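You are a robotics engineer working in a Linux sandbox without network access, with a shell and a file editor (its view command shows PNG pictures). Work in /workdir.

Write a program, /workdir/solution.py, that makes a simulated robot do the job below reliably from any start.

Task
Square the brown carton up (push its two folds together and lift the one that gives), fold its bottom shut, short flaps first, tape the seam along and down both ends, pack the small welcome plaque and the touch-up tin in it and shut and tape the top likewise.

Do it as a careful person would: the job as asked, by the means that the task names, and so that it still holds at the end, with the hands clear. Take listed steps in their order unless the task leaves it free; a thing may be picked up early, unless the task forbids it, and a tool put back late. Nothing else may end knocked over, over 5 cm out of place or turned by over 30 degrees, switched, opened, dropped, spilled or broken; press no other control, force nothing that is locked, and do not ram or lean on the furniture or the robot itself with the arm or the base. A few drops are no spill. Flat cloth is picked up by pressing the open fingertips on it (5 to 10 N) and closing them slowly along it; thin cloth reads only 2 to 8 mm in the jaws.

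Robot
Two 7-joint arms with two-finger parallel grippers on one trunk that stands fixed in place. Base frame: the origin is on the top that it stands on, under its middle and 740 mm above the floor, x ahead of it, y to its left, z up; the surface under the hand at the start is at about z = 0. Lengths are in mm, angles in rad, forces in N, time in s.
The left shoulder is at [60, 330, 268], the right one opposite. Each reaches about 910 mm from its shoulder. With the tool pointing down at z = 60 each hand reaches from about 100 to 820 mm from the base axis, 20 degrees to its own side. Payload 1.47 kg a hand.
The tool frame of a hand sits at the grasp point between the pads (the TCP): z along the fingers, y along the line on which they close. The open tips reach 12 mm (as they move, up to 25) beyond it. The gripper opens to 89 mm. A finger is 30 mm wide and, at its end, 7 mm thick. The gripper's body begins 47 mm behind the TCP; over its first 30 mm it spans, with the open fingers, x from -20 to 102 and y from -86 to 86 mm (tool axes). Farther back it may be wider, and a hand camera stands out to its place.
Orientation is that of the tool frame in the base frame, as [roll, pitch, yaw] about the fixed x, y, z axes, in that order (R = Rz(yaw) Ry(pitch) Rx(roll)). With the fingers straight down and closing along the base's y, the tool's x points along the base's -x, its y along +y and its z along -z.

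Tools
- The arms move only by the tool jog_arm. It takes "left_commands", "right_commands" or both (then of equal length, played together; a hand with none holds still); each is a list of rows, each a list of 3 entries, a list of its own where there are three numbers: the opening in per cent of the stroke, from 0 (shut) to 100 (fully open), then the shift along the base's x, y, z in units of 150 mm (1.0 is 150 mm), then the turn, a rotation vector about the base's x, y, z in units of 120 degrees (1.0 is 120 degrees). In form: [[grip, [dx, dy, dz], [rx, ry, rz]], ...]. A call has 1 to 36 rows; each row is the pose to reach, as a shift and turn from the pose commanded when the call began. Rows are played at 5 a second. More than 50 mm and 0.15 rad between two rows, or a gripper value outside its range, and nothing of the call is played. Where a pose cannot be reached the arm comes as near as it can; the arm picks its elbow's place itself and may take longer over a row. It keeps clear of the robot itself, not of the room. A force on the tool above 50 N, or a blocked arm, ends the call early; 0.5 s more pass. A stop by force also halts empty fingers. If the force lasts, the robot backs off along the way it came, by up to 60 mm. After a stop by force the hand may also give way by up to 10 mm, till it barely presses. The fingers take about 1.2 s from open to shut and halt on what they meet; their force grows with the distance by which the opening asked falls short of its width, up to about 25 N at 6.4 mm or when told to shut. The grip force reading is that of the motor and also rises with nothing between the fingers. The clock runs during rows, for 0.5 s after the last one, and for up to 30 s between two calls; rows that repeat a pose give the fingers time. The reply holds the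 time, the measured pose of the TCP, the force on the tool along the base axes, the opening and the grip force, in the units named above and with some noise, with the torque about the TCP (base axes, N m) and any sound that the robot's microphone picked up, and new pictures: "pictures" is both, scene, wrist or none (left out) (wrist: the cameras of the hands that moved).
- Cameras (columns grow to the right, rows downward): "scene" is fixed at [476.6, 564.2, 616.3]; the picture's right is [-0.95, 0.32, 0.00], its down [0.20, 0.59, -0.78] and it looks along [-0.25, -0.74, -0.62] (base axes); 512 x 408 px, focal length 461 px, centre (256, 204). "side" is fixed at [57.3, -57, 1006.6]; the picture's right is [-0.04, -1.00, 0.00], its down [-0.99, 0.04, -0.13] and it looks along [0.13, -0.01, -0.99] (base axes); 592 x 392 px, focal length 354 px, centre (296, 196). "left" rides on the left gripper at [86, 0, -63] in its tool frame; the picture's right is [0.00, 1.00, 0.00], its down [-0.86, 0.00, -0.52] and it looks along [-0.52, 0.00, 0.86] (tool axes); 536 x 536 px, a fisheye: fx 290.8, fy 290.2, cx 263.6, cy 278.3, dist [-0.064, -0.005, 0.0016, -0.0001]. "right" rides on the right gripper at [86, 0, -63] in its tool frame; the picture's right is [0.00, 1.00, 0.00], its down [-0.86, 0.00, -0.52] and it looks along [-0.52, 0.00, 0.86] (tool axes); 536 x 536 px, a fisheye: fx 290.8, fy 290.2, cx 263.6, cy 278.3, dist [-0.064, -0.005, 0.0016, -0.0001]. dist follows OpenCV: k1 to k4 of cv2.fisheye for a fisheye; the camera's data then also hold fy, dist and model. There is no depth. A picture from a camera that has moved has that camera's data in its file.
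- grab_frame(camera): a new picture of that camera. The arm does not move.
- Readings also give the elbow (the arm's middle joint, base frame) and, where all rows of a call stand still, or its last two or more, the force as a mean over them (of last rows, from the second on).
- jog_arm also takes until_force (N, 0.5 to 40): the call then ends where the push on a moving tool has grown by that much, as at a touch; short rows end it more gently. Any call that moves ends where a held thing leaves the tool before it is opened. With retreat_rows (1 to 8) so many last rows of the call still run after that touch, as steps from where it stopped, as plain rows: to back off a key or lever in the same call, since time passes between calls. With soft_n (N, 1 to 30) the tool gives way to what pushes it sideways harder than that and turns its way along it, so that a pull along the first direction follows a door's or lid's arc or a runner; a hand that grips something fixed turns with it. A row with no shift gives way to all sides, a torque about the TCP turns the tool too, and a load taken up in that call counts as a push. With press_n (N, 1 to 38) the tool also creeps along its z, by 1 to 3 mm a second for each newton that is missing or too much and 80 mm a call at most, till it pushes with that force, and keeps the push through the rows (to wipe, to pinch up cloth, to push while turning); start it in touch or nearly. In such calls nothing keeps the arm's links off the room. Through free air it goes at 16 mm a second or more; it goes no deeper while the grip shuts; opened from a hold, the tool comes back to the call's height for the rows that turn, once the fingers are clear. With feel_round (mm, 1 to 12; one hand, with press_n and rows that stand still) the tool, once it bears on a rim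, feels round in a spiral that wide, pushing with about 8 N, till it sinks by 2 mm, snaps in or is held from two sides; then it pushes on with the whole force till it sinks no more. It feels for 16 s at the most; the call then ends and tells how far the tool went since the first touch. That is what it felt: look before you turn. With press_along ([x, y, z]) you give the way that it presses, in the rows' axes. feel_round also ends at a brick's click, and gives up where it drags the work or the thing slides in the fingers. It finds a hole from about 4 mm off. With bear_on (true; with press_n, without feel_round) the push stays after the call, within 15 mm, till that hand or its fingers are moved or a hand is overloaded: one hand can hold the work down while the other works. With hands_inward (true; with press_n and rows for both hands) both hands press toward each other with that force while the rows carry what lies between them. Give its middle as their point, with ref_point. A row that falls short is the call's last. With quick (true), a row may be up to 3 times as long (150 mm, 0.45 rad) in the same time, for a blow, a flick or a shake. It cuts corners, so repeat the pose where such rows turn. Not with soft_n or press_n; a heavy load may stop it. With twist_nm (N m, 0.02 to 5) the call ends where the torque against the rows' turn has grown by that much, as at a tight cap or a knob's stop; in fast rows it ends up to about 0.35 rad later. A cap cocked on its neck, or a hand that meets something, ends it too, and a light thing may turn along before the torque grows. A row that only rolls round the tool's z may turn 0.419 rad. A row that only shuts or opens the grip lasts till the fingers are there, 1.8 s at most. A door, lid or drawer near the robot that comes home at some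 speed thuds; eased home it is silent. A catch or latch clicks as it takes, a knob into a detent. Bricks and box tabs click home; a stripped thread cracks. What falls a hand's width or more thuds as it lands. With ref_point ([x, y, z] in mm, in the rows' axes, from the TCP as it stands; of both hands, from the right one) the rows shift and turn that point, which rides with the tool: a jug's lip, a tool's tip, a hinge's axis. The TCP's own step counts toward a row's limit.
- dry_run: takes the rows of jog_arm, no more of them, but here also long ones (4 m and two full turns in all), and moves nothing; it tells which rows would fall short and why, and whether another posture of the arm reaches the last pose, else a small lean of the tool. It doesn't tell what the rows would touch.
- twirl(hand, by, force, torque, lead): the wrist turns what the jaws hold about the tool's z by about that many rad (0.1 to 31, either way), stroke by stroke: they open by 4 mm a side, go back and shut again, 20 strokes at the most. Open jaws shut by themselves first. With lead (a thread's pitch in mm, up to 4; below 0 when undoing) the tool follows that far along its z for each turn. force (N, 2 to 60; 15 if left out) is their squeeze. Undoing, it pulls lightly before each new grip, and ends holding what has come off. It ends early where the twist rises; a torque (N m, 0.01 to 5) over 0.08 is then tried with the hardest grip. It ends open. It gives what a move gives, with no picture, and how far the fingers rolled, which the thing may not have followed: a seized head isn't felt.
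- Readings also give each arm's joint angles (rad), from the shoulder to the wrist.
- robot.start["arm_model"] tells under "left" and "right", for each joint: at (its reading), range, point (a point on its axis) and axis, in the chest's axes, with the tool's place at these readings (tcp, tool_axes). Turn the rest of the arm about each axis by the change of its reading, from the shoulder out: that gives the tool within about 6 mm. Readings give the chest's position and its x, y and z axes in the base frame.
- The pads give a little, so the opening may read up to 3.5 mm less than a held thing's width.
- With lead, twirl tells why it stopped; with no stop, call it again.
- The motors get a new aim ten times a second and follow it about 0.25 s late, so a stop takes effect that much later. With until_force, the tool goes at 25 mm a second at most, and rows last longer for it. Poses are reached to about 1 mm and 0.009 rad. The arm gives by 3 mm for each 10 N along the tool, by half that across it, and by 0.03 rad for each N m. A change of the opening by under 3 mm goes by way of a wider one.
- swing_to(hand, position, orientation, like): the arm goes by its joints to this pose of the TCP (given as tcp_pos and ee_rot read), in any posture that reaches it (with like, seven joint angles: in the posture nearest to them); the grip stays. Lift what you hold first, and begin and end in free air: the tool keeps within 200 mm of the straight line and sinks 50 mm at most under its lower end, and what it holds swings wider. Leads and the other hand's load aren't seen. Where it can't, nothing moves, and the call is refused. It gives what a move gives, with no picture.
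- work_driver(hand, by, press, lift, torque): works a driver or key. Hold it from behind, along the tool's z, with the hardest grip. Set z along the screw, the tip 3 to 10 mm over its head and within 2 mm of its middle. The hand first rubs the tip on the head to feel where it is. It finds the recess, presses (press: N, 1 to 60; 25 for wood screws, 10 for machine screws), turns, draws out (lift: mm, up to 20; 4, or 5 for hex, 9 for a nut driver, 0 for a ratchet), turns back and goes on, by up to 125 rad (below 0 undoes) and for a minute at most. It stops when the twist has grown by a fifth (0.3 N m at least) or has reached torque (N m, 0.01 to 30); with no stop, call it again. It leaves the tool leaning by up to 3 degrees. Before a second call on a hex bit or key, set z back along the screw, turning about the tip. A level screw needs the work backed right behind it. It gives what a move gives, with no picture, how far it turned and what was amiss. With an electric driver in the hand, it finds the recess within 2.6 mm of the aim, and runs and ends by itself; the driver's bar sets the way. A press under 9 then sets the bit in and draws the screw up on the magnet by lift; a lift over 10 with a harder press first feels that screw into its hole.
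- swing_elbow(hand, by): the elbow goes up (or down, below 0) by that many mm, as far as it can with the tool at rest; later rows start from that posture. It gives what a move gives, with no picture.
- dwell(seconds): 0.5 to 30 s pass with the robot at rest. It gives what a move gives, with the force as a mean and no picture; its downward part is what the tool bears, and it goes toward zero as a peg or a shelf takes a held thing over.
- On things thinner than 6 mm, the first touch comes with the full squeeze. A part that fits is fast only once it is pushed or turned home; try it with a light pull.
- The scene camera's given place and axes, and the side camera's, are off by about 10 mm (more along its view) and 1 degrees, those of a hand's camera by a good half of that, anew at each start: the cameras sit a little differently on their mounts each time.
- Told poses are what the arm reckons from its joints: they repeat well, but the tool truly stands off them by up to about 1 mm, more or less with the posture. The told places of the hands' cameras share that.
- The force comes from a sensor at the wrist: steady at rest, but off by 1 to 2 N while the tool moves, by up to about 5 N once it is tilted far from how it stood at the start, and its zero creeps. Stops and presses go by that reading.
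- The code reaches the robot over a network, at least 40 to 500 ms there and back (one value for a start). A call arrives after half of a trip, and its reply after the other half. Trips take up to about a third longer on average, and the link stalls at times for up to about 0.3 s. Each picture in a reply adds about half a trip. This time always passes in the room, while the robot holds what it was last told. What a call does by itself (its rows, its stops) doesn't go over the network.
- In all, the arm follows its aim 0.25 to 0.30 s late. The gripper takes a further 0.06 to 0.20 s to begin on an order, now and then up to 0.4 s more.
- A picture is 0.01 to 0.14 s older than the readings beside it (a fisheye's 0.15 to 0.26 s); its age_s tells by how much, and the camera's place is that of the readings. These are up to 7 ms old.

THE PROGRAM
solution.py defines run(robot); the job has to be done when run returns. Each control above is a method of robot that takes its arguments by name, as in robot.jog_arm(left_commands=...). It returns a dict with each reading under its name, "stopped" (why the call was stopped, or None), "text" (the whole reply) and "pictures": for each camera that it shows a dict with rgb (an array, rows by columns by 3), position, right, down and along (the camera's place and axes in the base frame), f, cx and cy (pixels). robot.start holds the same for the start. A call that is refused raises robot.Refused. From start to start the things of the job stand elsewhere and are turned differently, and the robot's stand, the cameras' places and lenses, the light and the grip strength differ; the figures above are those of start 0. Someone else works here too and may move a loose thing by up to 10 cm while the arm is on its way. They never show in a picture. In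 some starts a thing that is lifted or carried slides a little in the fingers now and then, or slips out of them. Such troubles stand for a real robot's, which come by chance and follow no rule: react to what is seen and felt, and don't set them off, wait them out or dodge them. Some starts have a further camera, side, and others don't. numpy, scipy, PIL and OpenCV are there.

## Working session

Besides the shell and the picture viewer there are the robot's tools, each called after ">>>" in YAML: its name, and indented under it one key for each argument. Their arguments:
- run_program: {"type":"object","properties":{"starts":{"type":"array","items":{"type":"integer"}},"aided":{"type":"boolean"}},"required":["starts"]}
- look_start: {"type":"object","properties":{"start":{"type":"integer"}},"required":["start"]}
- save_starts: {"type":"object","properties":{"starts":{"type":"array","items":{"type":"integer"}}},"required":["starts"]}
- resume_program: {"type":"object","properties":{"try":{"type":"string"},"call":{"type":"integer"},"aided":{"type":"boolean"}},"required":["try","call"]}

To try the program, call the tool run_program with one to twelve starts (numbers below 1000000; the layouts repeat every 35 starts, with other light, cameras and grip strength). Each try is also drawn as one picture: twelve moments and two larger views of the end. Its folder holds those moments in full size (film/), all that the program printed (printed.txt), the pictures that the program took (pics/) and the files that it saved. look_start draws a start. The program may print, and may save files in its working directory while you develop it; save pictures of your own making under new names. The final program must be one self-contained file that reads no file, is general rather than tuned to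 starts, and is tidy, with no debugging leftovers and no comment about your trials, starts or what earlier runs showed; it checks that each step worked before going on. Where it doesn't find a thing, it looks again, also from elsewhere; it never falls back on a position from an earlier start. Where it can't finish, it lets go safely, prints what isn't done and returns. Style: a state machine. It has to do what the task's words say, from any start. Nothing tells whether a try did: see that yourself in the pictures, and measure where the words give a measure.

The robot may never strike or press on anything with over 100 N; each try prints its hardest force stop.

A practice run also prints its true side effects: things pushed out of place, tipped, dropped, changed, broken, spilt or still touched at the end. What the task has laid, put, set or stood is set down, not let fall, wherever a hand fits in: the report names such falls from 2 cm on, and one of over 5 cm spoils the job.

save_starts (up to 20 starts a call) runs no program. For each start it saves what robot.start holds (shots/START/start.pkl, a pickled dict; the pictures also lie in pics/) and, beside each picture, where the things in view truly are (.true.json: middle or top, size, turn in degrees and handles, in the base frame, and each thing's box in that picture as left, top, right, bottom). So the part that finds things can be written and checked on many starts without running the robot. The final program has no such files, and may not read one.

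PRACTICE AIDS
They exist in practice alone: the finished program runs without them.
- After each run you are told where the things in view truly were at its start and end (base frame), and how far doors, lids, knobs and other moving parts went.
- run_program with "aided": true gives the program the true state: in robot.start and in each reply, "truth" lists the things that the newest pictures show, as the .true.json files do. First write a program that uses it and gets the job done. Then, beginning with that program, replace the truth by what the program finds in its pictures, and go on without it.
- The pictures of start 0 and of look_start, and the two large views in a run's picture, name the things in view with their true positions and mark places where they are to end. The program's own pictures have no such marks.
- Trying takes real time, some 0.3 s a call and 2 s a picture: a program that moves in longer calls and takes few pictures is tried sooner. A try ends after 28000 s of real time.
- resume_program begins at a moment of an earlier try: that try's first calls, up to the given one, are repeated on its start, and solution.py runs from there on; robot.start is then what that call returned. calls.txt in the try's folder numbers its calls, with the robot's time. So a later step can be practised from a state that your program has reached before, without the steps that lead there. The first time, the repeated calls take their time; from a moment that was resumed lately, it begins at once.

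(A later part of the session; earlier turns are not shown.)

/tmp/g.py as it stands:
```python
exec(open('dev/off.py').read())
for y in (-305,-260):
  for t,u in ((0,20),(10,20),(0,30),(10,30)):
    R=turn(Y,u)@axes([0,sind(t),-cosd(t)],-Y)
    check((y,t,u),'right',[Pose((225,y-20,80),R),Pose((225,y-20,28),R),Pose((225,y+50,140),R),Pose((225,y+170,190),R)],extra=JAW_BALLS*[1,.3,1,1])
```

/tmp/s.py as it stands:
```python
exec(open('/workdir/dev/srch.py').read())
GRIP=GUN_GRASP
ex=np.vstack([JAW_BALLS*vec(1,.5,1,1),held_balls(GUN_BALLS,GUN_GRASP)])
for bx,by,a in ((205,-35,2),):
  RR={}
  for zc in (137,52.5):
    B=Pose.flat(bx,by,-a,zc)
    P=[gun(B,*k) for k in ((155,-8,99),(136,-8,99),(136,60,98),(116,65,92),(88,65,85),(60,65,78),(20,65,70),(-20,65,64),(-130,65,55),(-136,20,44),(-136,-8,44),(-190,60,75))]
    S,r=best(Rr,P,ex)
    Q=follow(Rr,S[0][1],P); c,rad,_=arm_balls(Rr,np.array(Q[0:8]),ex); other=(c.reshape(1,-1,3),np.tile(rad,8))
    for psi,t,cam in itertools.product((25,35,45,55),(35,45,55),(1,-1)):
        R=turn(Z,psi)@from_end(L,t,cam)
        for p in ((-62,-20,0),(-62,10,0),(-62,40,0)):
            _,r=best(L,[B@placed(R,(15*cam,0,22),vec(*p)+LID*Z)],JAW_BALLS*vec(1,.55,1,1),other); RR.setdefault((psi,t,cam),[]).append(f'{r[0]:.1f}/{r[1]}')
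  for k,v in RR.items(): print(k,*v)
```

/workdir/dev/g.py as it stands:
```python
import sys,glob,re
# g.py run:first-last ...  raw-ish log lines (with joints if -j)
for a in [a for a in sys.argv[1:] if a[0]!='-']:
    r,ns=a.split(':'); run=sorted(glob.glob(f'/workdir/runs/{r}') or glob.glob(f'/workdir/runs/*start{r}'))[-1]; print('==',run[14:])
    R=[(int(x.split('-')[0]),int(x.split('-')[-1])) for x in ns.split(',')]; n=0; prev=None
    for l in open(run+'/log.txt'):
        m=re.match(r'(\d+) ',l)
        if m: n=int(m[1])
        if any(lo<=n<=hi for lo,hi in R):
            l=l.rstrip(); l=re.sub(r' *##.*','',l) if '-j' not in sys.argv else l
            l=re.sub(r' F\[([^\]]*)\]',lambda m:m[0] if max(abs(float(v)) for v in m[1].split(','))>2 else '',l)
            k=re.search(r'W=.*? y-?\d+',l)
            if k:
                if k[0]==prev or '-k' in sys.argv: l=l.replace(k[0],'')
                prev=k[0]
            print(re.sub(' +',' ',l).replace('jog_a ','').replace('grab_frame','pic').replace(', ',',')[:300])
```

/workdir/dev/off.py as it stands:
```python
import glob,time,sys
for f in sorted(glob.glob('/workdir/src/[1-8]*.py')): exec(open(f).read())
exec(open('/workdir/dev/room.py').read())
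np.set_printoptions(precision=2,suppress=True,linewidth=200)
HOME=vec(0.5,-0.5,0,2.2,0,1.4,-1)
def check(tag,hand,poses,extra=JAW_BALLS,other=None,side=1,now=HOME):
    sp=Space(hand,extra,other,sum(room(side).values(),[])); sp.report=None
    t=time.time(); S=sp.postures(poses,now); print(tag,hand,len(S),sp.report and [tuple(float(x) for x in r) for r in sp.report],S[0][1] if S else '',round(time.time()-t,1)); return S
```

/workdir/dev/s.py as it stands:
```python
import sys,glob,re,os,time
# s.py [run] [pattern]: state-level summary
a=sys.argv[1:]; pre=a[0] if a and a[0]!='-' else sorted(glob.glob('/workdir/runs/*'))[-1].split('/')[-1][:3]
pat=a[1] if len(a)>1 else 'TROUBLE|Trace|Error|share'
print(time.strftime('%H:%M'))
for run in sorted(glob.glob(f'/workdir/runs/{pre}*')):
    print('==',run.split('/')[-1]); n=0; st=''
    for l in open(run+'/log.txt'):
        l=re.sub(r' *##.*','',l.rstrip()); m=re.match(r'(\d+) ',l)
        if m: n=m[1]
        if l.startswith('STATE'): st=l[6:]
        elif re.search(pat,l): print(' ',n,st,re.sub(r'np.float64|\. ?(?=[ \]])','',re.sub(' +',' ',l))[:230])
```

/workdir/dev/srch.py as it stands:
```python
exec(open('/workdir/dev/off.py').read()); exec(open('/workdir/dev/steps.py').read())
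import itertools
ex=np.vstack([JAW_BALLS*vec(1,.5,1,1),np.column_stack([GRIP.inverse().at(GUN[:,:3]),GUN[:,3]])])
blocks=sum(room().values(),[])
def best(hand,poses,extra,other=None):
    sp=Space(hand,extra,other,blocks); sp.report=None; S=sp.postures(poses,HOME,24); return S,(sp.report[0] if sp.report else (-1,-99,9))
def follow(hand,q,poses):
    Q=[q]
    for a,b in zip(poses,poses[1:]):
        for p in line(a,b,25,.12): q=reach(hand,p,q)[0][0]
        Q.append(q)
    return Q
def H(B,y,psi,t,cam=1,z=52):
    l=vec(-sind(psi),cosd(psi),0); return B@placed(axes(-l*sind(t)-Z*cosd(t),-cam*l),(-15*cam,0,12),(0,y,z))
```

>>> run_program:
  starts: [1,8,26,30,3,5,33,12]
  aided: true

```text
start 1: the program ran to its end; ended at 908 s after 449 calls; force stops 0; side effects: none; picture: runs/049_start1/film.png
truly, at the start (base frame, mm): brown carton middle [138.0, -58.0, 2.0], turned -94.0 degrees; small welcome plaque middle [292.0, 177.0, 10.0], turned -61.0 degrees; brown carton inside top [93.0, -55.0, 89.0], turned -94.0 degrees; touch-up tin middle [110.0, 174.0, 23.0], turned 164.0 degrees; carton leaflet middle [557.0, -153.0, 133.0], turned -93.0 degrees; brown carton front top flap middle [231.0, -64.0, 2.0], turned to 0.0 degrees (shut 90.0, open 0.0); brown carton left top flap middle [230.0, -28.0, 9.0], turned to 0.0 degrees (shut 90.0, open 0.0); brown carton back top flap middle [220.0, -233.0, 12.0], turned to 0.0 degrees (shut 90.0, open 0.0); brown carton left wall middle [140.0, -23.0, 9.0], turned to 2.0 degrees (shut 90.0, open 0.0); brown carton back wall middle [127.0, -227.0, 12.0], turned to 178.0 degrees (shut 90.0, open 0.0)
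truly, at the end (base frame, mm): brown carton middle [293.0, -41.0, 52.0], turned -92.0 degrees; small welcome plaque middle [151.0, -29.0, 17.0], turned -93.0 degrees; brown carton inside top [206.0, -38.0, 8.0], turned -92.0 degrees; touch-up tin middle [210.0, -47.0, 27.0], turned -107.0 degrees; brown carton right top flap middle [203.0, -117.0, 99.0], turned to 89.9 degrees (shut 90.0, open 0.0); brown carton front top flap middle [250.0, -40.0, 103.0], turned to 89.8 degrees (shut 90.0, open 0.0); brown carton left top flap middle [209.0, 40.0, 99.0], turned to 89.9 degrees (shut 90.0, open 0.0); brown carton back top flap middle [162.0, -37.0, 103.0], turned to 90.2 degrees (shut 90.0, open 0.0); brown carton right wall middle [201.0, -160.0, 52.0], turned to 90.0 degrees (shut 90.0, open 0.0); brown carton left wall middle [210.0, 84.0, 52.0], turned to 90.0 degrees (shut 90.0, open 0.0); brown carton back wall middle [119.0, -35.0, 52.0], turned to 90.0 degrees (shut 90.0, open 0.0); brown carton left bottom flap middle [209.0, 40.0, 5.0], turned to 89.8 degrees (shut 90.0, open 0.0); brown carton front bottom flap middle [250.0, -40.0, 2.0], turned to 90.0 degrees (shut 90.0, open 0.0); brown carton back bottom flap middle [162.0, -37.0, 2.0], turned to 90.0 degrees (shut 90.0, open 0.0); carton leaflet middle [557.0, -153.0, 133.0], turned -93.0 degrees
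truly, parts that move: brown carton front top flap turns from 90 (shut) to 0 (open) degrees: 0 at the start, 0 to 90.3 on the way, 89.8 at the end; brown carton left top flap turns from 90 (shut) to 0 (open) degrees: 0 at the start, 0 to 135.5 on the way, 89.9 at the end; brown carton back top flap turns from 90 (shut) to 0 (open) degrees: 0 at the start, 0 to 90.3 on the way, 90.2 at the end; brown carton left wall turns from 90 (shut) to 0 (open) degrees: 2 at the start, 2 to 108.9 on the way, 90 at the end; brown carton back wall turns from 90 (shut) to 0 (open) degrees: 178 at the start, 71.1 to 178 on the way, 90 at the end; brown carton back bottom flap turns from 90 (shut) to 0 (open) degrees: 0 at the start, -1.5 to 90.3 on the way, 90 at the end; brown carton front bottom flap turns from 90 (shut) to 0 (open) degrees: 0 at the start, -1.5 to 90.3 on the way, 90 at the end; brown carton left bottom flap turns from 90 (shut) to 0 (open) degrees: 0 at the start, 0 to 140.6 on the way, 89.8 at the end
The carton is packed and taped.

start 8: the program ran to its end; ended at 972 s after 463 calls; force stops 0; side effects: none; picture: runs/049_start8/film.png
truly, at the start (base frame, mm): brown carton middle [191.0, -122.0, 2.0], turned -85.0 degrees; small welcome plaque middle [333.0, 85.0, 10.0], turned 171.0 degrees; brown carton inside top [147.0, -126.0, 89.0], turned -85.0 degrees; touch-up tin middle [143.0, 122.0, 23.0], turned 54.0 degrees; carton leaflet middle [526.0, -237.0, 133.0], turned -81.0 degrees; brown carton back top flap middle [299.0, -284.0, 12.0], turned to 0.0 degrees (shut 90.0, open 0.0); brown carton back wall middle [206.0, -292.0, 12.0], turned to 178.0 degrees (shut 90.0, open 0.0); brown carton front top flap middle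 [285.0, -114.0, 2.0], turned to 0.0 degrees (shut 90.0, open 0.0); brown carton left top flap middle [278.0, -80.0, 9.0], turned to 0.0 degrees (shut 90.0, open 0.0); brown carton left wall middle [188.0, -87.0, 9.0], turned to 2.0 degrees (shut 90.0, open 0.0); brown carton back bottom flap middle [112.0, -300.0, 12.0], turned to 0.0 degrees (shut 90.0, open 0.0); brown carton front bottom flap middle [98.0, -130.0, 2.0], turned to 0.0 degrees (shut 90.0, open 0.0); red tape gun middle [120.0, -511.0, 29.0], turned 3.0 degrees; brown carton left bottom flap middle [98.0, -95.0, 9.0], turned to 0.0 degrees (shut 90.0, open 0.0)
truly, at the end (base frame, mm): brown carton middle [293.0, -42.0, 52.0], turned -92.0 degrees; small welcome plaque middle [152.0, -28.0, 17.0], turned 90.0 degrees; brown carton inside top [206.0, -39.0, 8.0], turned -92.0 degrees; touch-up tin middle [212.0, -30.0, 27.0], turned -42.0 degrees; brown carton right top flap middle [204.0, -117.0, 99.0], turned to 90.0 degrees (shut 90.0, open 0.0); brown carton front top flap middle [250.0, -40.0, 103.0], turned to 90.2 degrees (shut 90.0, open 0.0); brown carton left top flap middle [209.0, 40.0, 99.0], turned to 90.0 degrees (shut 90.0, open 0.0); brown carton back top flap middle [163.0, -37.0, 103.0], turned to 90.3 degrees (shut 90.0, open 0.0); brown carton right wall middle [202.0, -160.0, 52.0], turned to 90.0 degrees (shut 90.0, open 0.0); brown carton left wall middle [210.0, 83.0, 52.0], turned to 90.0 degrees (shut 90.0, open 0.0); brown carton back wall middle [119.0, -36.0, 52.0], turned to 90.0 degrees (shut 90.0, open 0.0); brown carton left bottom flap middle [209.0, 40.0, 5.0], turned to 89.8 degrees (shut 90.0, open 0.0); brown carton front bottom flap middle [250.0, -40.0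, 2.0], turned to 90.0 degrees (shut 90.0, open 0.0); carton leaflet middle [526.0, -237.0, 133.0], turned -81.0 degrees; brown carton back bottom flap middle [163.0, -37.0, 2.0], turned to 90.0 degrees (shut 90.0, open 0.0)
truly, parts that move: brown carton back top flap turns from 90 (shut) to 0 (open) degrees: 0 at the start, 0 to 90.3 on the way, 90.3 at the end; brown carton back wall turns from 90 (shut) to 0 (open) degrees: 178 at the start, 71.2 to 178 on the way, 90 at the end; brown carton front top flap turns from 90 (shut) to 0 (open) degrees: 0 at the start, -0.1 to 90.3 on the way, 90.2 at the end; brown carton left top flap turns from 90 (shut) to 0 (open) degrees: 0 at the start, 0 to 136.1 on the way, 90 at the end; brown carton left wall turns from 90 (shut) to 0 (open) degrees: 2 at the start, 2 to 108.8 on the way, 90 at the end; brown carton back bottom flap turns from 90 (shut) to 0 (open) degrees: 0 at the start, 0 to 90.3 on the way, 90 at the end; brown carton front bottom flap turns from 90 (shut) to 0 (open) degrees: 0 at the start, 0 to 90.3 on the way, 90 at the end; brown carton left bottom flap turns from 90 (shut) to 0 (open) degrees: 0 at the start, 0 to 145.5 on the way, 89.8 at the end
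pack_tin (top): the tin is not in the hand
The carton is packed and taped.

start 26: the program ran to its end; ended at 294 s after 150 calls; force stops 12, the hardest at 77 N; side effects: carton left bottom is still touched; carton right bottom is still touched; picture: runs/049_start26/film.png
truly, at the start (base frame, mm): brown carton middle [162.0, -36.0, 2.0], turned -107.0 degrees; small welcome plaque middle [323.0, 339.0, 10.0], turned 109.0 degrees; brown carton inside top [119.0, -23.0, 89.0], turned -107.0 degrees; touch-up tin middle [169.0, 210.0, 23.0], turned 101.0 degrees; carton leaflet middle [552.0, -96.0, 133.0], turned -73.0 degrees; brown carton left top flap middle [258.0, -29.0, 9.0], turned to 0.0 degrees (shut 90.0, open 0.0); brown carton front top flap middle [251.0, -63.0, 2.0], turned to 0.0 degrees (shut 90.0, open 0.0); brown carton left wall middle [172.0, -2.0, 9.0], turned to 2.0 degrees (shut 90.0, open 0.0); brown carton back top flap middle [201.0, -226.0, 12.0], turned to 0.0 degrees (shut 90.0, open 0.0); brown carton left bottom flap middle [86.0, 24.0, 9.0], turned to 0.0 degrees (shut 90.0, open 0.0); brown carton front bottom flap middle [72.0, -8.0, 2.0], turned to 0.0 degrees (shut 90.0, open 0.0); brown carton back wall middle [112.0, -198.0, 12.0], turned to 178.0 degrees (shut 90.0, open 0.0)
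truly, at the end (base frame, mm): brown carton middle [179.0, 157.0, 170.0], turned -96.0 degrees; small welcome plaque middle [562.0, 255.0, 10.0], turned 0.0 degrees; brown carton inside top [266.0, 149.0, 214.0], turned -96.0 degrees; touch-up tin middle [410.0, 275.0, 23.0], turned 146.0 degrees; brown carton right bottom flap middle [246.0, 6.0, 265.0], turned to -6.4 degrees (shut 90.0, open 0.0); brown carton left bottom flap middle [273.0, 245.0, 254.0], turned to 10.5 degrees (shut 90.0, open 0.0); brown carton right wall middle [247.0, 7.0, 175.0], turned to 76.4 degrees (shut 90.0, open 0.0); brown carton left wall middle [275.0, 249.0, 165.0], turned to 76.4 degrees (shut 90.0, open 0.0); brown carton back bottom flap middle [319.0, 105.0, 256.0], turned to 35.1 degrees (shut 90.0, open 0.0); brown carton front bottom flap middle [179.0, 161.0, 263.0], turned to -1.4 degrees (shut 90.0, open 0.0); brown carton back wall middle [343.0, 99.0, 170.0], turned to 103.6 degrees (shut 90.0, open 0.0); brown carton right top flap middle [246.0, 3.0, 85.0], turned to 0.4 degrees (shut 90.0, open 0.0); brown carton left top flap middle [274.0, 245.0, 75.0], turned to 0.0 degrees (shut 90.0, open 0.0); brown carton back top flap middle [341.0, 95.0, 76.0], turned to 0.8 degrees (shut 90.0, open 0.0); brown carton front top flap middle [178.0, 153.0, 76.0], turned to -0.8 degrees (shut 90.0, open 0.0); carton leaflet middle [552.0, -96.0, 133.0], turned -73.0 degrees
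truly, parts that move: brown carton left top flap turns from 90 (shut) to 0 (open) degrees: 0 at the start, 0 to 0 on the way, 0 at the end; brown carton front top flap turns from 90 (shut) to 0 (open) degrees: 0 at the start, -1.3 to 1.4 on the way, -0.8 at the end; brown carton left wall turns from 90 (shut) to 0 (open) degrees: 2 at the start, 2 to 108.9 on the way, 76.4 at the end; brown carton back top flap turns from 90 (shut) to 0 (open) degrees: 0 at the start, -1.5 to 1.4 on the way, 0.8 at the end; brown carton left bottom flap turns from 90 (shut) to 0 (open) degrees: 0 at the start, 0 to 10.5 on the way, 10.5 at the end; brown carton front bottom flap turns from 90 (shut) to 0 (open) degrees: 0 at the start, -1.4 to 0.8 on the way, -1.4 at the end; brown carton back wall turns from 90 (shut) to 0 (open) degrees: 178 at the start, 71.1 to 178 on the way, 103.6 at the end; brown carton back bottom flap turns from 90 (shut) to 0 (open) degrees: 0 at the start, 0 to 35.1 on the way, 35.1 at the end
fold_short (bottom): a short flap met something
fold_short (bottom): a short flap met something
fold_short (bottom): a short flap met something
fold_short (bottom): a short flap met something
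Not done: fold the bottom shut, tape the bottom, pack the plaque, pack the tin, fold the top shut, tape the top

start 30: the program ran to its end; ended at 845 s after 437 calls; force stops 0; side effects: none; picture: runs/049_start30/film.png
truly, at the start (base frame, mm): brown carton middle [210.0, -229.0, 2.0], turned -88.0 degrees; small welcome plaque middle [252.0, 171.0, 10.0], turned -17.0 degrees; brown carton inside top [165.0, -230.0, 89.0], turned -88.0 degrees; touch-up tin middle [85.0, 82.0, 23.0], turned 21.0 degrees; carton leaflet middle [535.0, -193.0, 133.0], turned -90.0 degrees; brown carton left top flap middle [299.0, -191.0, 9.0], turned to 0.0 degrees (shut 90.0, open 0.0); brown carton back top flap middle [308.0, -396.0, 12.0], turned to 0.0 degrees (shut 90.0, open 0.0); brown carton front top flap middle [304.0, -226.0, 2.0], turned to 0.0 degrees (shut 90.0, open 0.0); red tape gun middle [188.0, -590.0, 29.0], turned 2.0 degrees; brown carton back wall middle [215.0, -399.0, 12.0], turned to 178.0 degrees (shut 90.0, open 0.0); brown carton left wall middle [209.0, -194.0, 9.0], turned to 2.0 degrees (shut 90.0, open 0.0); brown carton back bottom flap middle [121.0, -401.0, 12.0], turned to 0.0 degrees (shut 90.0, open 0.0); brown carton left bottom flap middle [119.0, -196.0, 9.0], turned to 0.0 degrees (shut 90.0, open 0.0)
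truly, at the end (base frame, mm): brown carton middle [291.0, -40.0, 52.0], turned -92.0 degrees; small welcome plaque middle [150.0, -27.0, 17.0], turned 89.0 degrees; brown carton inside top [205.0, -36.0, 8.0], turned -92.0 degrees; touch-up tin middle [209.0, -46.0, 27.0], turned 113.0 degrees; brown carton right top flap middle [201.0, -115.0, 99.0], turned to 89.9 degrees (shut 90.0, open 0.0); brown carton front top flap middle [248.0, -38.0, 103.0], turned to 89.9 degrees (shut 90.0, open 0.0); brown carton left top flap middle [208.0, 43.0, 99.0], turned to 89.9 degrees (shut 90.0, open 0.0); brown carton back top flap middle [161.0, -34.0, 103.0], turned to 90.2 degrees (shut 90.0, open 0.0); brown carton right wall middle [199.0, -158.0, 52.0], turned to 90.1 degrees (shut 90.0, open 0.0); brown carton left wall middle [209.0, 86.0, 52.0], turned to 90.1 degrees (shut 90.0, open 0.0); brown carton back wall middle [118.0, -32.0, 52.0], turned to 89.9 degrees (shut 90.0, open 0.0); brown carton left bottom flap middle [208.0, 43.0, 5.0], turned to 89.8 degrees (shut 90.0, open 0.0); brown carton front bottom flap middle [248.0, -38.0, 2.0], turned to 90.0 degrees (shut 90.0, open 0.0); carton leaflet middle [535.0, -193.0, 133.0], turned -90.0 degrees; brown carton back bottom flap middle [161.0, -34.0, 2.0], turned to 90.0 degrees (shut 90.0, open 0.0)
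truly, parts that move: brown carton left top flap turns from 90 (shut) to 0 (open) degrees: 0 at the start, -0.1 to 134.9 on the way, 89.9 at the end; brown carton back top flap turns from 90 (shut) to 0 (open) degrees: 0 at the start, 0 to 90.3 on the way, 90.2 at the end; brown carton front top flap turns from 90 (shut) to 0 (open) degrees: 0 at the start, -0.3 to 90.3 on the way, 89.9 at the end; brown carton back wall turns from 90 (shut) to 0 (open) degrees: 178 at the start, 71.1 to 178 on the way, 89.9 at the end; brown carton left wall turns from 90 (shut) to 0 (open) degrees: 2 at the start, 2 to 108.9 on the way, 90.1 at the end; brown carton back bottom flap turns from 90 (shut) to 0 (open) degrees: 0 at the start, -1.4 to 90.3 on the way, 90 at the end; brown carton left bottom flap turns from 90 (shut) to 0 (open) degrees: 0 at the start, 0 to 139.5 on the way, 89.8 at the end; brown carton front bottom flap turns from 90 (shut) to 0 (open) degrees: 0 at the start, -1.5 to 90.3 on the way, 90 at the end
The carton is packed and taped.

start 3: the program ran to its end; ended at 525 s after 290 calls; force stops 0; side effects: none; picture: runs/049_start3/film.png
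truly, at the start (base frame, mm): brown carton middle [192.0, -76.0, 2.0], turned -106.0 degrees; small welcome plaque middle [308.0, 171.0, 10.0], turned -125.0 degrees; brown carton inside top [150.0, -64.0, 89.0], turned -106.0 degrees; touch-up tin middle [22.0, 124.0, 23.0], turned 66.0 degrees; carton leaflet middle [484.0, -251.0, 133.0], turned -84.0 degrees; brown carton front top flap middle [282.0, -103.0, 2.0], turned to 0.0 degrees (shut 90.0, open 0.0); brown carton left top flap middle [288.0, -68.0, 9.0], turned to 0.0 degrees (shut 90.0, open 0.0); brown carton back top flap middle [235.0, -266.0, 12.0], turned to 0.0 degrees (shut 90.0, open 0.0); brown carton left wall middle [202.0, -43.0, 9.0], turned to 2.0 degrees (shut 90.0, open 0.0); brown carton back wall middle [144.0, -239.0, 12.0], turned to 178.0 degrees (shut 90.0, open 0.0); brown carton left bottom flap middle [116.0, -17.0, 9.0], turned to 0.0 degrees (shut 90.0, open 0.0)
truly, at the end (base frame, mm): brown carton middle [120.0, -32.0, 137.0], turned -90.0 degrees; small welcome plaque middle [558.0, 255.0, 10.0], turned 0.0 degrees; brown carton inside top [207.0, -33.0, 181.0], turned -90.0 degrees; touch-up tin middle [410.0, 275.0, 23.0], turned 115.0 degrees; brown carton left bottom flap middle [207.0, 45.0, 185.0], turned to 88.1 degrees (shut 90.0, open 0.0); brown carton front bottom flap middle [154.0, -33.0, 213.0], turned to 53.2 degrees (shut 90.0, open 0.0); brown carton back bottom flap middle [259.0, -36.0, 213.0], turned to 53.2 degrees (shut 90.0, open 0.0); brown carton left wall middle [208.0, 88.0, 137.0], turned to 89.2 degrees (shut 90.0, open 0.0); red tape gun middle [175.0, -542.0, 29.0], turned -10.0 degrees; brown carton right bottom flap middle [207.0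, -113.0, 185.0], turned to 88.1 degrees (shut 90.0, open 0.0); brown carton back wall middle [293.0, -36.0, 137.0], turned to 90.8 degrees (shut 90.0, open 0.0); brown carton left top flap middle [208.0, 88.0, 47.0], turned to -0.2 degrees (shut 90.0, open 0.0); brown carton right wall middle [206.0, -156.0, 137.0], turned to 89.2 degrees (shut 90.0, open 0.0); brown carton front top flap middle [121.0, -32.0, 43.0], turned to 1.0 degrees (shut 90.0, open 0.0); brown carton back top flap middle [293.0, -36.0, 43.0], turned to 0.9 degrees (shut 90.0, open 0.0); brown carton right top flap middle [206.0, -156.0, 47.0], turned to 0.0 degrees (shut 90.0, open 0.0)
truly, parts that move: brown carton front top flap turns from 90 (shut) to 0 (open) degrees: 0 at the start, -0.7 to 2.3 on the way, 1 at the end; brown carton left top flap turns from 90 (shut) to 0 (open) degrees: 0 at the start, -0.2 to 0 on the way, -0.2 at the end; brown carton back top flap turns from 90 (shut) to 0 (open) degrees: 0 at the start, -0.6 to 2.1 on the way, 0.9 at the end; brown carton left wall turns from 90 (shut) to 0 (open) degrees: 2 at the start, 2 to 108.8 on the way, 89.2 at the end; brown carton back wall turns from 90 (shut) to 0 (open) degrees: 178 at the start, 71.2 to 178 on the way, 90.8 at the end; brown carton left bottom flap turns from 90 (shut) to 0 (open) degrees: 0 at the start, 0 to 149.3 on the way, 88.1 at the end; brown carton back bottom flap turns from 90 (shut) to 0 (open) degrees: 0 at the start, -1.5 to 90.3 on the way, 53.2 at the end; brown carton front bottom flap turns from 90 (shut) to 0 (open) degrees: 0 at the start, -1.5 to 90.3 on the way, 53.2 at the end
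clear_bench (bottom): the left arm was stopped on its way
clear_bench (bottom): the plaque is not in the hand
tack (bottom): the tape gun is not in the hand
tack (bottom): no tape came off the gun
tack (bottom): no tape came off the gun
tack (bottom): no tape came off the gun
Not done: tape the bottom, pack the plaque, pack the tin, fold the top shut, tape the top

start 5: the program ran to its end; ended at 965 s after 445 calls; force stops 0; side effects: none; picture: runs/049_start5/film.png
truly, at the start (base frame, mm): brown carton middle [148.0, -137.0, 2.0], turned -90.0 degrees; small welcome plaque middle [69.0, 184.0, 10.0], turned -168.0 degrees; brown carton inside top [103.0, -137.0, 89.0], turned -90.0 degrees; touch-up tin middle [134.0, 91.0, 23.0], turned 104.0 degrees; carton leaflet middle [488.0, -222.0, 133.0], turned -90.0 degrees; brown carton back top flap middle [242.0, -307.0, 12.0], turned to 0.0 degrees (shut 90.0, open 0.0); brown carton left top flap middle [238.0, -102.0, 9.0], turned to 0.0 degrees (shut 90.0, open 0.0); brown carton front top flap middle [242.0, -137.0, 2.0], turned to 0.0 degrees (shut 90.0, open 0.0); red tape gun middle [168.0, -582.0, 29.0], turned 0.0 degrees; brown carton back wall middle [148.0, -307.0, 12.0], turned to 178.0 degrees (shut 90.0, open 0.0); brown carton left wall middle [148.0, -102.0, 9.0], turned to 2.0 degrees (shut 90.0, open 0.0)
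truly, at the end (base frame, mm): brown carton middle [290.0, -40.0, 52.0], turned -92.0 degrees; small welcome plaque middle [150.0, -29.0, 17.0], turned 90.0 degrees; brown carton inside top [204.0, -36.0, 8.0], turned -92.0 degrees; touch-up tin middle [209.0, -46.0, 28.0], turned -170.0 degrees; brown carton right top flap middle [201.0, -115.0, 99.0], turned to 89.9 degrees (shut 90.0, open 0.0); brown carton front top flap middle [247.0, -38.0, 103.0], turned to 89.9 degrees (shut 90.0, open 0.0); brown carton left top flap middle [206.0, 42.0, 99.0], turned to 89.9 degrees (shut 90.0, open 0.0); brown carton back top flap middle [160.0, -34.0, 103.0], turned to 90.2 degrees (shut 90.0, open 0.0); brown carton right wall middle [199.0, -158.0, 52.0], turned to 90.1 degrees (shut 90.0, open 0.0); brown carton left wall middle [208.0, 86.0, 52.0], turned to 90.1 degrees (shut 90.0, open 0.0); brown carton back wall middle [117.0, -33.0, 52.0], turned to 89.9 degrees (shut 90.0, open 0.0); carton leaflet middle [488.0, -222.0, 133.0], turned -90.0 degrees; brown carton left bottom flap middle [206.0, 42.0, 5.0], turned to 89.8 degrees (shut 90.0, open 0.0); brown carton front bottom flap middle [247.0, -38.0, 2.0], turned to 90.0 degrees (shut 90.0, open 0.0); brown carton back bottom flap middle [160.0, -34.0, 2.0], turned to 90.0 degrees (shut 90.0, open 0.0)
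truly, parts that move: brown carton back top flap turns from 90 (shut) to 0 (open) degrees: 0 at the start, 0 to 90.3 on the way, 90.2 at the end; brown carton left top flap turns from 90 (shut) to 0 (open) degrees: 0 at the start, 0 to 135 on the way, 89.9 at the end; brown carton front top flap turns from 90 (shut) to 0 (open) degrees: 0 at the start, -0.4 to 90.3 on the way, 89.9 at the end; brown carton back wall turns from 90 (shut) to 0 (open) degrees: 178 at the start, 71.4 to 178 on the way, 89.9 at the end; brown carton left wall turns from 90 (shut) to 0 (open) degrees: 2 at the start, 2 to 108.6 on the way, 90.1 at the end; brown carton left bottom flap turns from 90 (shut) to 0 (open) degrees: 0 at the start, 0 to 142.6 on the way, 89.8 at the end; brown carton front bottom flap turns from 90 (shut) to 0 (open) degrees: 0 at the start, -1.5 to 90.3 on the way, 90 at the end; brown carton back bottom flap turns from 90 (shut) to 0 (open) degrees: 0 at the start, -1.5 to 90.3 on the way, 90 at the end
The carton is packed and taped.

start 33: the program ran to its end; ended at 932 s after 454 calls; force stops 0; side effects: none; picture: runs/049_start33/film.png
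truly, at the start (base frame, mm): brown carton middle [168.0, -151.0, 2.0], turned -93.0 degrees; small welcome plaque middle [145.0, 100.0, 10.0], turned -174.0 degrees; brown carton inside top [123.0, -149.0, 89.0], turned -93.0 degrees; touch-up tin middle [279.0, 278.0, 23.0], turned 97.0 degrees; carton leaflet middle [493.0, -98.0, 133.0], turned -106.0 degrees; brown carton back top flap middle [254.0, -325.0, 12.0], turned to 0.0 degrees (shut 90.0, open 0.0); brown carton front top flap middle [262.0, -155.0, 2.0], turned to 0.0 degrees (shut 90.0, open 0.0); brown carton left top flap middle [259.0, -120.0, 9.0], turned to 0.0 degrees (shut 90.0, open 0.0); brown carton back wall middle [160.0, -321.0, 12.0], turned to 178.0 degrees (shut 90.0, open 0.0); brown carton left wall middle [170.0, -116.0, 9.0], turned to 2.0 degrees (shut 90.0, open 0.0)
truly, at the end (base frame, mm): brown carton middle [292.0, -41.0, 52.0], turned -92.0 degrees; small welcome plaque middle [151.0, -28.0, 17.0], turned -92.0 degrees; brown carton inside top [205.0, -37.0, 8.0], turned -92.0 degrees; touch-up tin middle [211.0, -31.0, 27.0], turned 5.0 degrees; brown carton right top flap middle [202.0, -116.0, 99.0], turned to 90.0 degrees (shut 90.0, open 0.0); brown carton front top flap middle [249.0, -39.0, 103.0], turned to 90.1 degrees (shut 90.0, open 0.0); brown carton left top flap middle [208.0, 41.0, 99.0], turned to 90.0 degrees (shut 90.0, open 0.0); brown carton back top flap middle [162.0, -36.0, 103.0], turned to 90.3 degrees (shut 90.0, open 0.0); brown carton right wall middle [201.0, -159.0, 52.0], turned to 89.9 degrees (shut 90.0, open 0.0); brown carton left wall middle [210.0, 84.0, 52.0], turned to 89.9 degrees (shut 90.0, open 0.0); brown carton back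 wall middle [119.0, -34.0, 52.0], turned to 90.1 degrees (shut 90.0, open 0.0); carton leaflet middle [493.0, -98.0, 133.0], turned -106.0 degrees; brown carton left bottom flap middle [208.0, 41.0, 5.0], turned to 89.8 degrees (shut 90.0, open 0.0); brown carton front bottom flap middle [249.0, -39.0, 2.0], turned to 90.0 degrees (shut 90.0, open 0.0); brown carton back bottom flap middle [162.0, -36.0, 2.0], turned to 90.0 degrees (shut 90.0, open 0.0)
truly, parts that move: brown carton back top flap turns from 90 (shut) to 0 (open) degrees: 0 at the start, -0.2 to 90.3 on the way, 90.3 at the end; brown carton front top flap turns from 90 (shut) to 0 (open) degrees: 0 at the start, -0.3 to 90.3 on the way, 90.1 at the end; brown carton left top flap turns from 90 (shut) to 0 (open) degrees: 0 at the start, 0 to 134.8 on the way, 90 at the end; brown carton back wall turns from 90 (shut) to 0 (open) degrees: 178 at the start, 70.8 to 178 on the way, 90.1 at the end; brown carton left wall turns from 90 (shut) to 0 (open) degrees: 2 at the start, 2 to 109.2 on the way, 89.9 at the end; brown carton left bottom flap turns from 90 (shut) to 0 (open) degrees: 0 at the start, 0 to 144.4 on the way, 89.8 at the end; brown carton front bottom flap turns from 90 (shut) to 0 (open) degrees: 0 at the start, -1.5 to 90.3 on the way, 90 at the end; brown carton back bottom flap turns from 90 (shut) to 0 (open) degrees: 0 at the start, -1.5 to 90.3 on the way, 90 at the end
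pack_plaque (top): the plaque is not in the hand
The carton is packed and taped.

start 12: the program ran to its end; ended at 862 s after 436 calls; force stops 0; side effects: none; picture: runs/049_start12/film.png
truly, at the start (base frame, mm): brown carton middle [148.0, -137.0, 2.0], turned -90.0 degrees; small welcome plaque middle [299.0, 84.0, 10.0], turned 153.0 degrees; brown carton inside top [103.0, -137.0, 89.0], turned -90.0 degrees; touch-up tin middle [141.0, 149.0, 23.0], turned -99.0 degrees; carton leaflet middle [488.0, -222.0, 133.0], turned -90.0 degrees; brown carton back top flap middle [242.0, -307.0, 12.0], turned to 0.0 degrees (shut 90.0, open 0.0); brown carton left top flap middle [238.0, -102.0, 9.0], turned to 0.0 degrees (shut 90.0, open 0.0); brown carton front top flap middle [242.0, -137.0, 2.0], turned to 0.0 degrees (shut 90.0, open 0.0); brown carton back wall middle [148.0, -307.0, 12.0], turned to 178.0 degrees (shut 90.0, open 0.0); red tape gun middle [168.0, -582.0, 29.0], turned 0.0 degrees; brown carton left wall middle [148.0, -102.0, 9.0], turned to 2.0 degrees (shut 90.0, open 0.0)
truly, at the end (base frame, mm): brown carton middle [292.0, -41.0, 52.0], turned -92.0 degrees; small welcome plaque middle [152.0, -28.0, 17.0], turned 87.0 degrees; brown carton inside top [205.0, -37.0, 8.0], turned -92.0 degrees; touch-up tin middle [211.0, -32.0, 27.0], turned 168.0 degrees; brown carton right top flap middle [202.0, -116.0, 99.0], turned to 89.9 degrees (shut 90.0, open 0.0); brown carton front top flap middle [249.0, -39.0, 103.0], turned to 89.9 degrees (shut 90.0, open 0.0); brown carton left top flap middle [209.0, 42.0, 99.0], turned to 89.9 degrees (shut 90.0, open 0.0); brown carton back top flap middle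 [162.0, -35.0, 103.0], turned to 90.1 degrees (shut 90.0, open 0.0); brown carton right wall middle [200.0, -159.0, 52.0], turned to 90.0 degrees (shut 90.0, open 0.0); brown carton left wall middle [211.0, 85.0, 52.0], turned to 90.0 degrees (shut 90.0, open 0.0); brown carton back wall middle [119.0, -33.0, 52.0], turned to 90.0 degrees (shut 90.0, open 0.0); carton leaflet middle [488.0, -222.0, 133.0], turned -90.0 degrees; brown carton left bottom flap middle [209.0, 42.0, 5.0], turned to 89.8 degrees (shut 90.0, open 0.0); brown carton front bottom flap middle [249.0, -39.0, 2.0], turned to 90.0 degrees (shut 90.0, open 0.0); brown carton back bottom flap middle [162.0, -35.0, 2.0], turned to 90.0 degrees (shut 90.0, open 0.0)
truly, parts that move: brown carton back top flap turns from 90 (shut) to 0 (open) degrees: 0 at the start, -0.3 to 90.3 on the way, 90.1 at the end; brown carton left top flap turns from 90 (shut) to 0 (open) degrees: 0 at the start, 0 to 135 on the way, 89.9 at the end; brown carton front top flap turns from 90 (shut) to 0 (open) degrees: 0 at the start, -0.4 to 90.3 on the way, 89.9 at the end; brown carton back wall turns from 90 (shut) to 0 (open) degrees: 178 at the start, 71.1 to 178 on the way, 90 at the end; brown carton left wall turns from 90 (shut) to 0 (open) degrees: 2 at the start, 2 to 108.9 on the way, 90 at the end; brown carton left bottom flap turns from 90 (shut) to 0 (open) degrees: 0 at the start, 0 to 143.2 on the way, 89.8 at the end; brown carton front bottom flap turns from 90 (shut) to 0 (open) degrees: 0 at the start, -1.5 to 90.3 on the way, 90 at the end; brown carton back bottom flap turns from 90 (shut) to 0 (open) degrees: 0 at the start, -1.5 to 90.3 on the way, 90 at the end
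The carton is packed and taped.
```

```bash
cd /workdir && python3 dev/s.py 049 'TROUBLE|Trace|DEVIA|REFUS|OOR|leant|blocked' | cut -c1-200 | head -60; python3 dev/g.py 26:92-116 | cut -c1-250
```

```text
20:11
== 049_start1
  91 stand_bottom_up 91 swing_to REFUSED it found no way there; nothing moved
  92 stand_bottom_up DEVIATES left [ 0.08 -0.45 -1.24 2.61 0.84 2.02 0.65] [-0.15 -0.32 -1.6 2.7 1.07 2.2 0.12] [-0.48 0.08 -1.28 2.65 1.1 2.53 -0.08]
  96 stand_bottom_up DEVIATES right [ 0.92 -0.57 -0.56 2.51 0.47 1.84 2.04] [ 0.73 -0.18 -0.84 2.7 1.02 2.2 1.62] [ 0.16 -0.13 -0.27 2.69 1.03 2.28 1.57]
  232 inspect_tape DEVIATES left [ 2.06 -1.05 -0.3 2.84 -1.11 1.1 -1.7 ] [ 0.83 -1.5 -0.44 2.47 -0.09 1.49 1.2 ] [-0.01 -1.17 -0.28 2.44 0.45 1.65 0.51]
  259 turn_upright DEVIATES right [ 0.25 -0.86 0.09 2.3 0.43 1.58 1.91] [ 0.06 -1.25 0.06 2.28 0.69 1.92 1.42] [ 1.95 -0.85 -0.21 1.97 2.83 -1.42 -0.4 ]
  260 turn_upright 260 swing_to REFUSED it found no way there; nothing moved
  262 turn_upright DEVIATES right [ 1.6 -0.94 -0.28 2.27 2.11 -0.42 -0.11] [ 1.22 -1.03 -0.33 2.56 1.4 0.6 0.17] [ 1.98 -1.13 -0.81 2.16 -2.85 -0.39 -2.3 ]
  291 pack_plaque DEVIATES left [ 0.13 0.24 0.02 2.05 -0 0.85 0.15] [ 0.16 0.01 -0.19 1.99 0.11 1.65 -1.31] [-0.06 0.01 0.03 2 0.12 1.65 -1.31]
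== 049_start12
  94 stand_bottom_up DEVIATES right [ 1.02 -0.76 -0.41 2.47 0.58 1.85 1.93] [ 0.94 -0.57 -0.53 2.62 1.23 2.2 1.41] [-0.08 -0.5 0.32 2.58 1.32 2.65 1.25]
  96 stand_bottom_up 96 swing_to REFUSED it found no way there; nothing moved
  96 stand_bottom_up 96 swing_to REFUSED it found no way there; nothing moved
  184 tack DEVIATES right [-0.64 -1.54 -1.54 2.77 -0.77 1.16 -1.2 ] [-0.77 -1.5 -1.23 1.93 0.3 2.2 -1.16] [-0.89 -1.01 -1.44 1.89 0.4 2.37 -1.63]
  185 tack 185 swing_to REFUSED it found no way there; nothing moved
  185 tack DEVIATES right [-0.89 -1.01 -1.44 1.89 0.4 2.37 -1.63] [-0.56 -1.14 -0.85 1.68 0.04 2.24 -0.64] [-0.95 -0.73 -0.95 1.66 0.2 2.3 -1.14]
  386 tack DEVIATES right [-0.64 -1.64 -1.55 2.76 -0.84 1.22 -1.13] [-0.47 -1.6 -1 2.52 -0.42 1.42 -0.94] [-0.59 -1.41 -0.99 2.54 -0.25 1.35 -1.12]
== 049_start26
  90 stand_bottom_up 90 swing_to REFUSED it found no way there; nothing moved
  91 stand_bottom_up DEVIATES left [ 0.04 -0.47 -1.24 2.61 0.85 2.03 0.61] [-0.21 -0.37 -1.6 2.7 1.09 2.2 0.08] [-0.55 0.08 -1.26 2.65 1.12 2.57 -0.14]
  92 stand_bottom_up DEVIATES left [-0.55 0.08 -1.26 2.65 1.12 2.57 -0.14] [ 0.41 -0.02 -1.31 2.1 0.56 2.2 0.13] [ 0.12 -0.01 -1.02 2.1 0.56 2.2 0.12]
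  104 fold_short DEVIATES right [-0.71 0.33 0.15 2.65 0.84 1.83 2.49] [ 0.5 -1.31 -0.27 2.4 0.89 1.88 2.22] [ 0.95 -0.89 -0.35 2.15 -2.37 -1.51 -0.94]
  117 fold_short TROUBLE a short flap met something
  127 fold_short TROUBLE a short flap met something
  138 fold_short TROUBLE a short flap met something
  149 fold_short TROUBLE a short flap met something
== 049_start3
  26 clear_bench 26 swing_to REFUSED it found no way there; nothing moved
  26 clear_bench TROUBLE the left arm was stopped on its way
  40 clear_bench TROUBLE the plaque is not in the hand
  60 clear_bench DEVIATES left [-0.48 -0.89 0.44 2.69 -0.07 1.14 -0.33] [-0.57 -1.3 0.55 2.67 -0.71 0.67 0.25] [-0.18 -1.09 0.39 2.62 -1.1 0.98 0.52]
  126 fold_short DEVIATES right [-0.76 0.49 0.33 2.69 0.93 1.62 2.42] [-0.28 -1.55 -0.24 2.46 0.52 1.77 1.56] [-2.01 -1.13 -0.08 2.23 0.59 2.8 0.13]
  195 tack TROUBLE the tape gun is not in the hand
  235 tack TROUBLE no tape came off the gun
  256 tack TROUBLE no tape came off the gun
  268 tack 268 swing_to REFUSED it found no way there; nothing moved
  269 tack 269 swing 492.4 L[208,47,206] F[-0.6,-0.1,16.6] w91 R[182,-203,556] F[1.8,-5.1,-5.0] w22 W=90 bB=90 fB=90 lB=90 rB=90 K[208,-34,136] p90 r0 y-1 !! the right forearm leant on something, up t
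  269 tack DEVIATES right [-0.73 -0.82 0.18 1.9 0.7 2.4 -0.1 ] [-0.8 -1.18 -0.06 2.01 0.89 2.2 0.05] [-1.92 -1.05 -0.11 1.83 0.98 3.01 -0.74]
  270 tack 270 swing 494.4 L[208,47,206] F[-0.1,-0.1,16.2] w91 R[114,-512,548] F[-0.1,0.0,-4.2] w22 W=90 bB=90 fB=90 lB=90 rB=90 K[208,-34,136] p90 r0 y-1 !! the right forearm leant on something, up t
  281 tack TROUBLE no tape came off the gun
== 049_start30
  29 clear_bench 29 swing_to REFUSED it found no way there; nothing moved
  55 centre_carton DEVIATES left [ 1.29 -1.02 -0.42 2.32 -0.15 1.46 2.56] [ 1 -1.39 -0.65 2.61 0.22 1.08 2.12] [ 0.57 -1.1 -0.5 2.57 0.65 1.29 1.73]
== 049_start33
  3 survey DEVIATES right [ 1.3 -0.75 -0.72 2.15 -0.47 1.61 -2.43] [ 0.82 -1.28 -0.19 2.04 0.29 1.5 0.63] [-0.06 -1.08 -0.23 1.97 0.84 1.93 0.08]
  251 turn_upright DEVIATES right [ 0.17 -0.87 0.12 2.29 0.46 1.6 1.87] [ 0.01 -0.97 -0.54 2.43 0.95 1.94 2.07] [-0.46 -0.8 -0.32 2.39 1.06 2.26 1.88]
  277 pack_plaque TROUBLE the plaque is not in the hand
  353 fold_long DEVIATES right [ 1.11 -0.38 0.04 2.38 0.02 1.14 -2] [ 0.47 -1.53 0.23 2.7 1 0.99 0.87] [ 1.9 -1.01 -0.02 2.33 2.32 -0.88 -0.67]
  403 tack DEVIATES right [-1.01 -1.63 -1.5 2.86 -0.71 1.44 -1.35] [-0.78 -1.61 -0.93 2.58 -0.24 1.61 -1.11] [-0.9 -1.45 -0.92 2.59 -0.13 1.57 -1.27]
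== 049_start5
  19 clear_bench DEVIATES left [ 0.77 -0.64 -0.23 2.29 -0.13 1.47 -2.54] [ 1.25 -1.09 -0.15 2.12 -0.01 1.17 -2.47] [ 0.52 -0.52 -0.05 1.52 -2.54 -1.41 0.16]
  103 stand_bottom_up DEVIATES right [ 0.92 -0.57 -0.56 2.51 0.47 1.84 2.05] [ 0.72 -0.2 -0.84 2.7 1.03 2.2 1.63] [-0.31 -0.13 0.18 2.68 1.05 2.34 1.55]
  195 tack DEVIATES right [-0.63 -1.11 -0.89 2.54 0.44 1.53 -1.37] [-0.41 -1.55 -0.64 2.27 0.62 2.17 -0.72] [-0.84 -1.19 -0.69 2.19 0.66 2.49 -1.18]
  398 tack DEVIATES right [-0.62 -1.62 -1.55 2.75 -0.83 1.21 -1.14] [-0.46 -1.59 -1.01 2.52 -0.41 1.42 -0.95] [-0.58 -1.42 -1 2.53 -0.27 1.35 -1.11]
== 049_start8
  134 fold_long DEVIATES right [ 1.17 -0.4 -0 2.15 0 1.38 -1.97] [ 0.77 -1.18 -0.13 2.52 -0.13 0.96 1.66] [ 1.79 -0.87 -0.34 2.07 2.29 -1.29 -0.71]
  221 return_gun DEVIATES right [ 0.5 -0.56 -0.43 2.04 0.25 2.29 0.2 ] [-0.75 -1.62 -0.95 2.54 -0.26 1.65 -1.12] [-0.87 -1.46 -0.94 2.55 -0.16 1.61 -1.28]
  227 inspect_tape DEVIATES left [ 2.05 -1.04 -0.29 2.83 -1.09 1.09 -1.7 ] [ 1.38 -1.45 -0.06 2.7 -0.9 1.53 1.04] [-0.67 -1.21 0.23 2.4 -2.4 -1.18 2.44]
  254 turn_upright 254 swing_to REFUSED it found no way there; nothing moved
== 049_start26
92 swing 187.7 L[290,415,321] w44 W=70 K[212,-8,83] p0 r-0 y-1
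DEVIATES left [-0.55 0.08 -1.26 2.65 1.12 2.57 -0.14] [ 0.41 -0.02 -1.31 2.1 0.56 2.2 0.13] [ 0.12 -0.01 -1.02 2.1 0.56 2.2 0.12]
93 swing 189.7 L[218,181,93] w44 
94 swing 192.3 R[343,-293,254] w44 
95 swing 194.0 R[215,-204,93] w44 
96 196.7 L[219,139,93] F[0.5,8.5,0.0] w45 R[216,-161,93] F[-1.5,-8.2,0.8] w45 W=85 K[210,-8,88] p0 r0 y-1
97 201.8 L[249,149,165] F[-0.4,6.9,-0.4] w44 R[250,-150,165] F[-1.2,-8.2,-2.1] w44 W=89 K[242,0,170] p89 r-0 y0
98 203.6 L[250,149,133] F[-0.3,6.0,1.2] w44 R[250,-150,132] F[-1.4,-7.5,-1.9] w45 W=89 K[243,0,138] p90 r-0 y0
99 205.6 L[249,176,133] w44 R[250,-175,133] w44 W=89 K[243,0,137] p90 r-0 y0
STATE fold_short
100 swing 207.2 L[259,224,174] w44 
101 swing 210.2 L[260,169,497] w44 
102 swing 211.6 L[260,150,400] w44 
103 swing 213.1 R[258,-223,173] w44 
104 swing 220.7 R[68,-172,517] w44 W=85 bB=34 K[156,-48,137] p90 r-0 y4
DEVIATES right [-0.71 0.33 0.15 2.65 0.84 1.83 2.49] [ 0.5 -1.31 -0.27 2.4 0.89 1.88 2.22] [ 0.95 -0.89 -0.35 2.15 -2.37 -1.51 -0.94]
105 swing 223.5 R[327,-204,847] w44 
106 swing 226.2 R[299,-178,634] w44 
107 swing 227.8 R[260,-150,399] w44 
108 dwell 229.1 L[260,150,400] w44 R[260,-150,400] w44 
109 pic left
110 pic right
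SEE box [268. 22. 7. 5. -0. -12. -12.] match 0.08/386 2 err [111.9 70.5] 2.9
SEE box [156. -43. 5. 5. 1. 5. 2.] match 0.71/329 2 err [-0.6 4.8] 0.7
111 234.1 L[260,150,400] w0 R[260,-150,400] w0 W=85 bB=34 K[156,-48,137] p90 r0 y4
112 swing 235.9 L[146,124,302] w0 
113 swing 238.5 R[149,-240,564] w0 
114 swing 241.0 R[173,-211,302] w0 
115 244.1 L[148,97,266] F[-0.8,4.7,0.8] w0 R[170,-183,265] F[-0.2,-5.2,-0.2] w0 W=88 bB=34 lB=3 K[158,-42,137] p90 r0 y4 !! stopped in row 12 (right hand): the force on the tool passed its limit at 69 N (the readings are from after the stop); the com
116 245.2 L[151,99,264] F[-1.2,8.2,2.2] w0 R[172,-181,261] F[0.5,-10.0,-0.4] w0 W=91 bB=34 rB=3 K[160,-44,139] p90 r-1 y4 !! stopped in row 2 (left hand): the force on the tool passed its limit at 56 N (the readings are from after the stop); the comm
```

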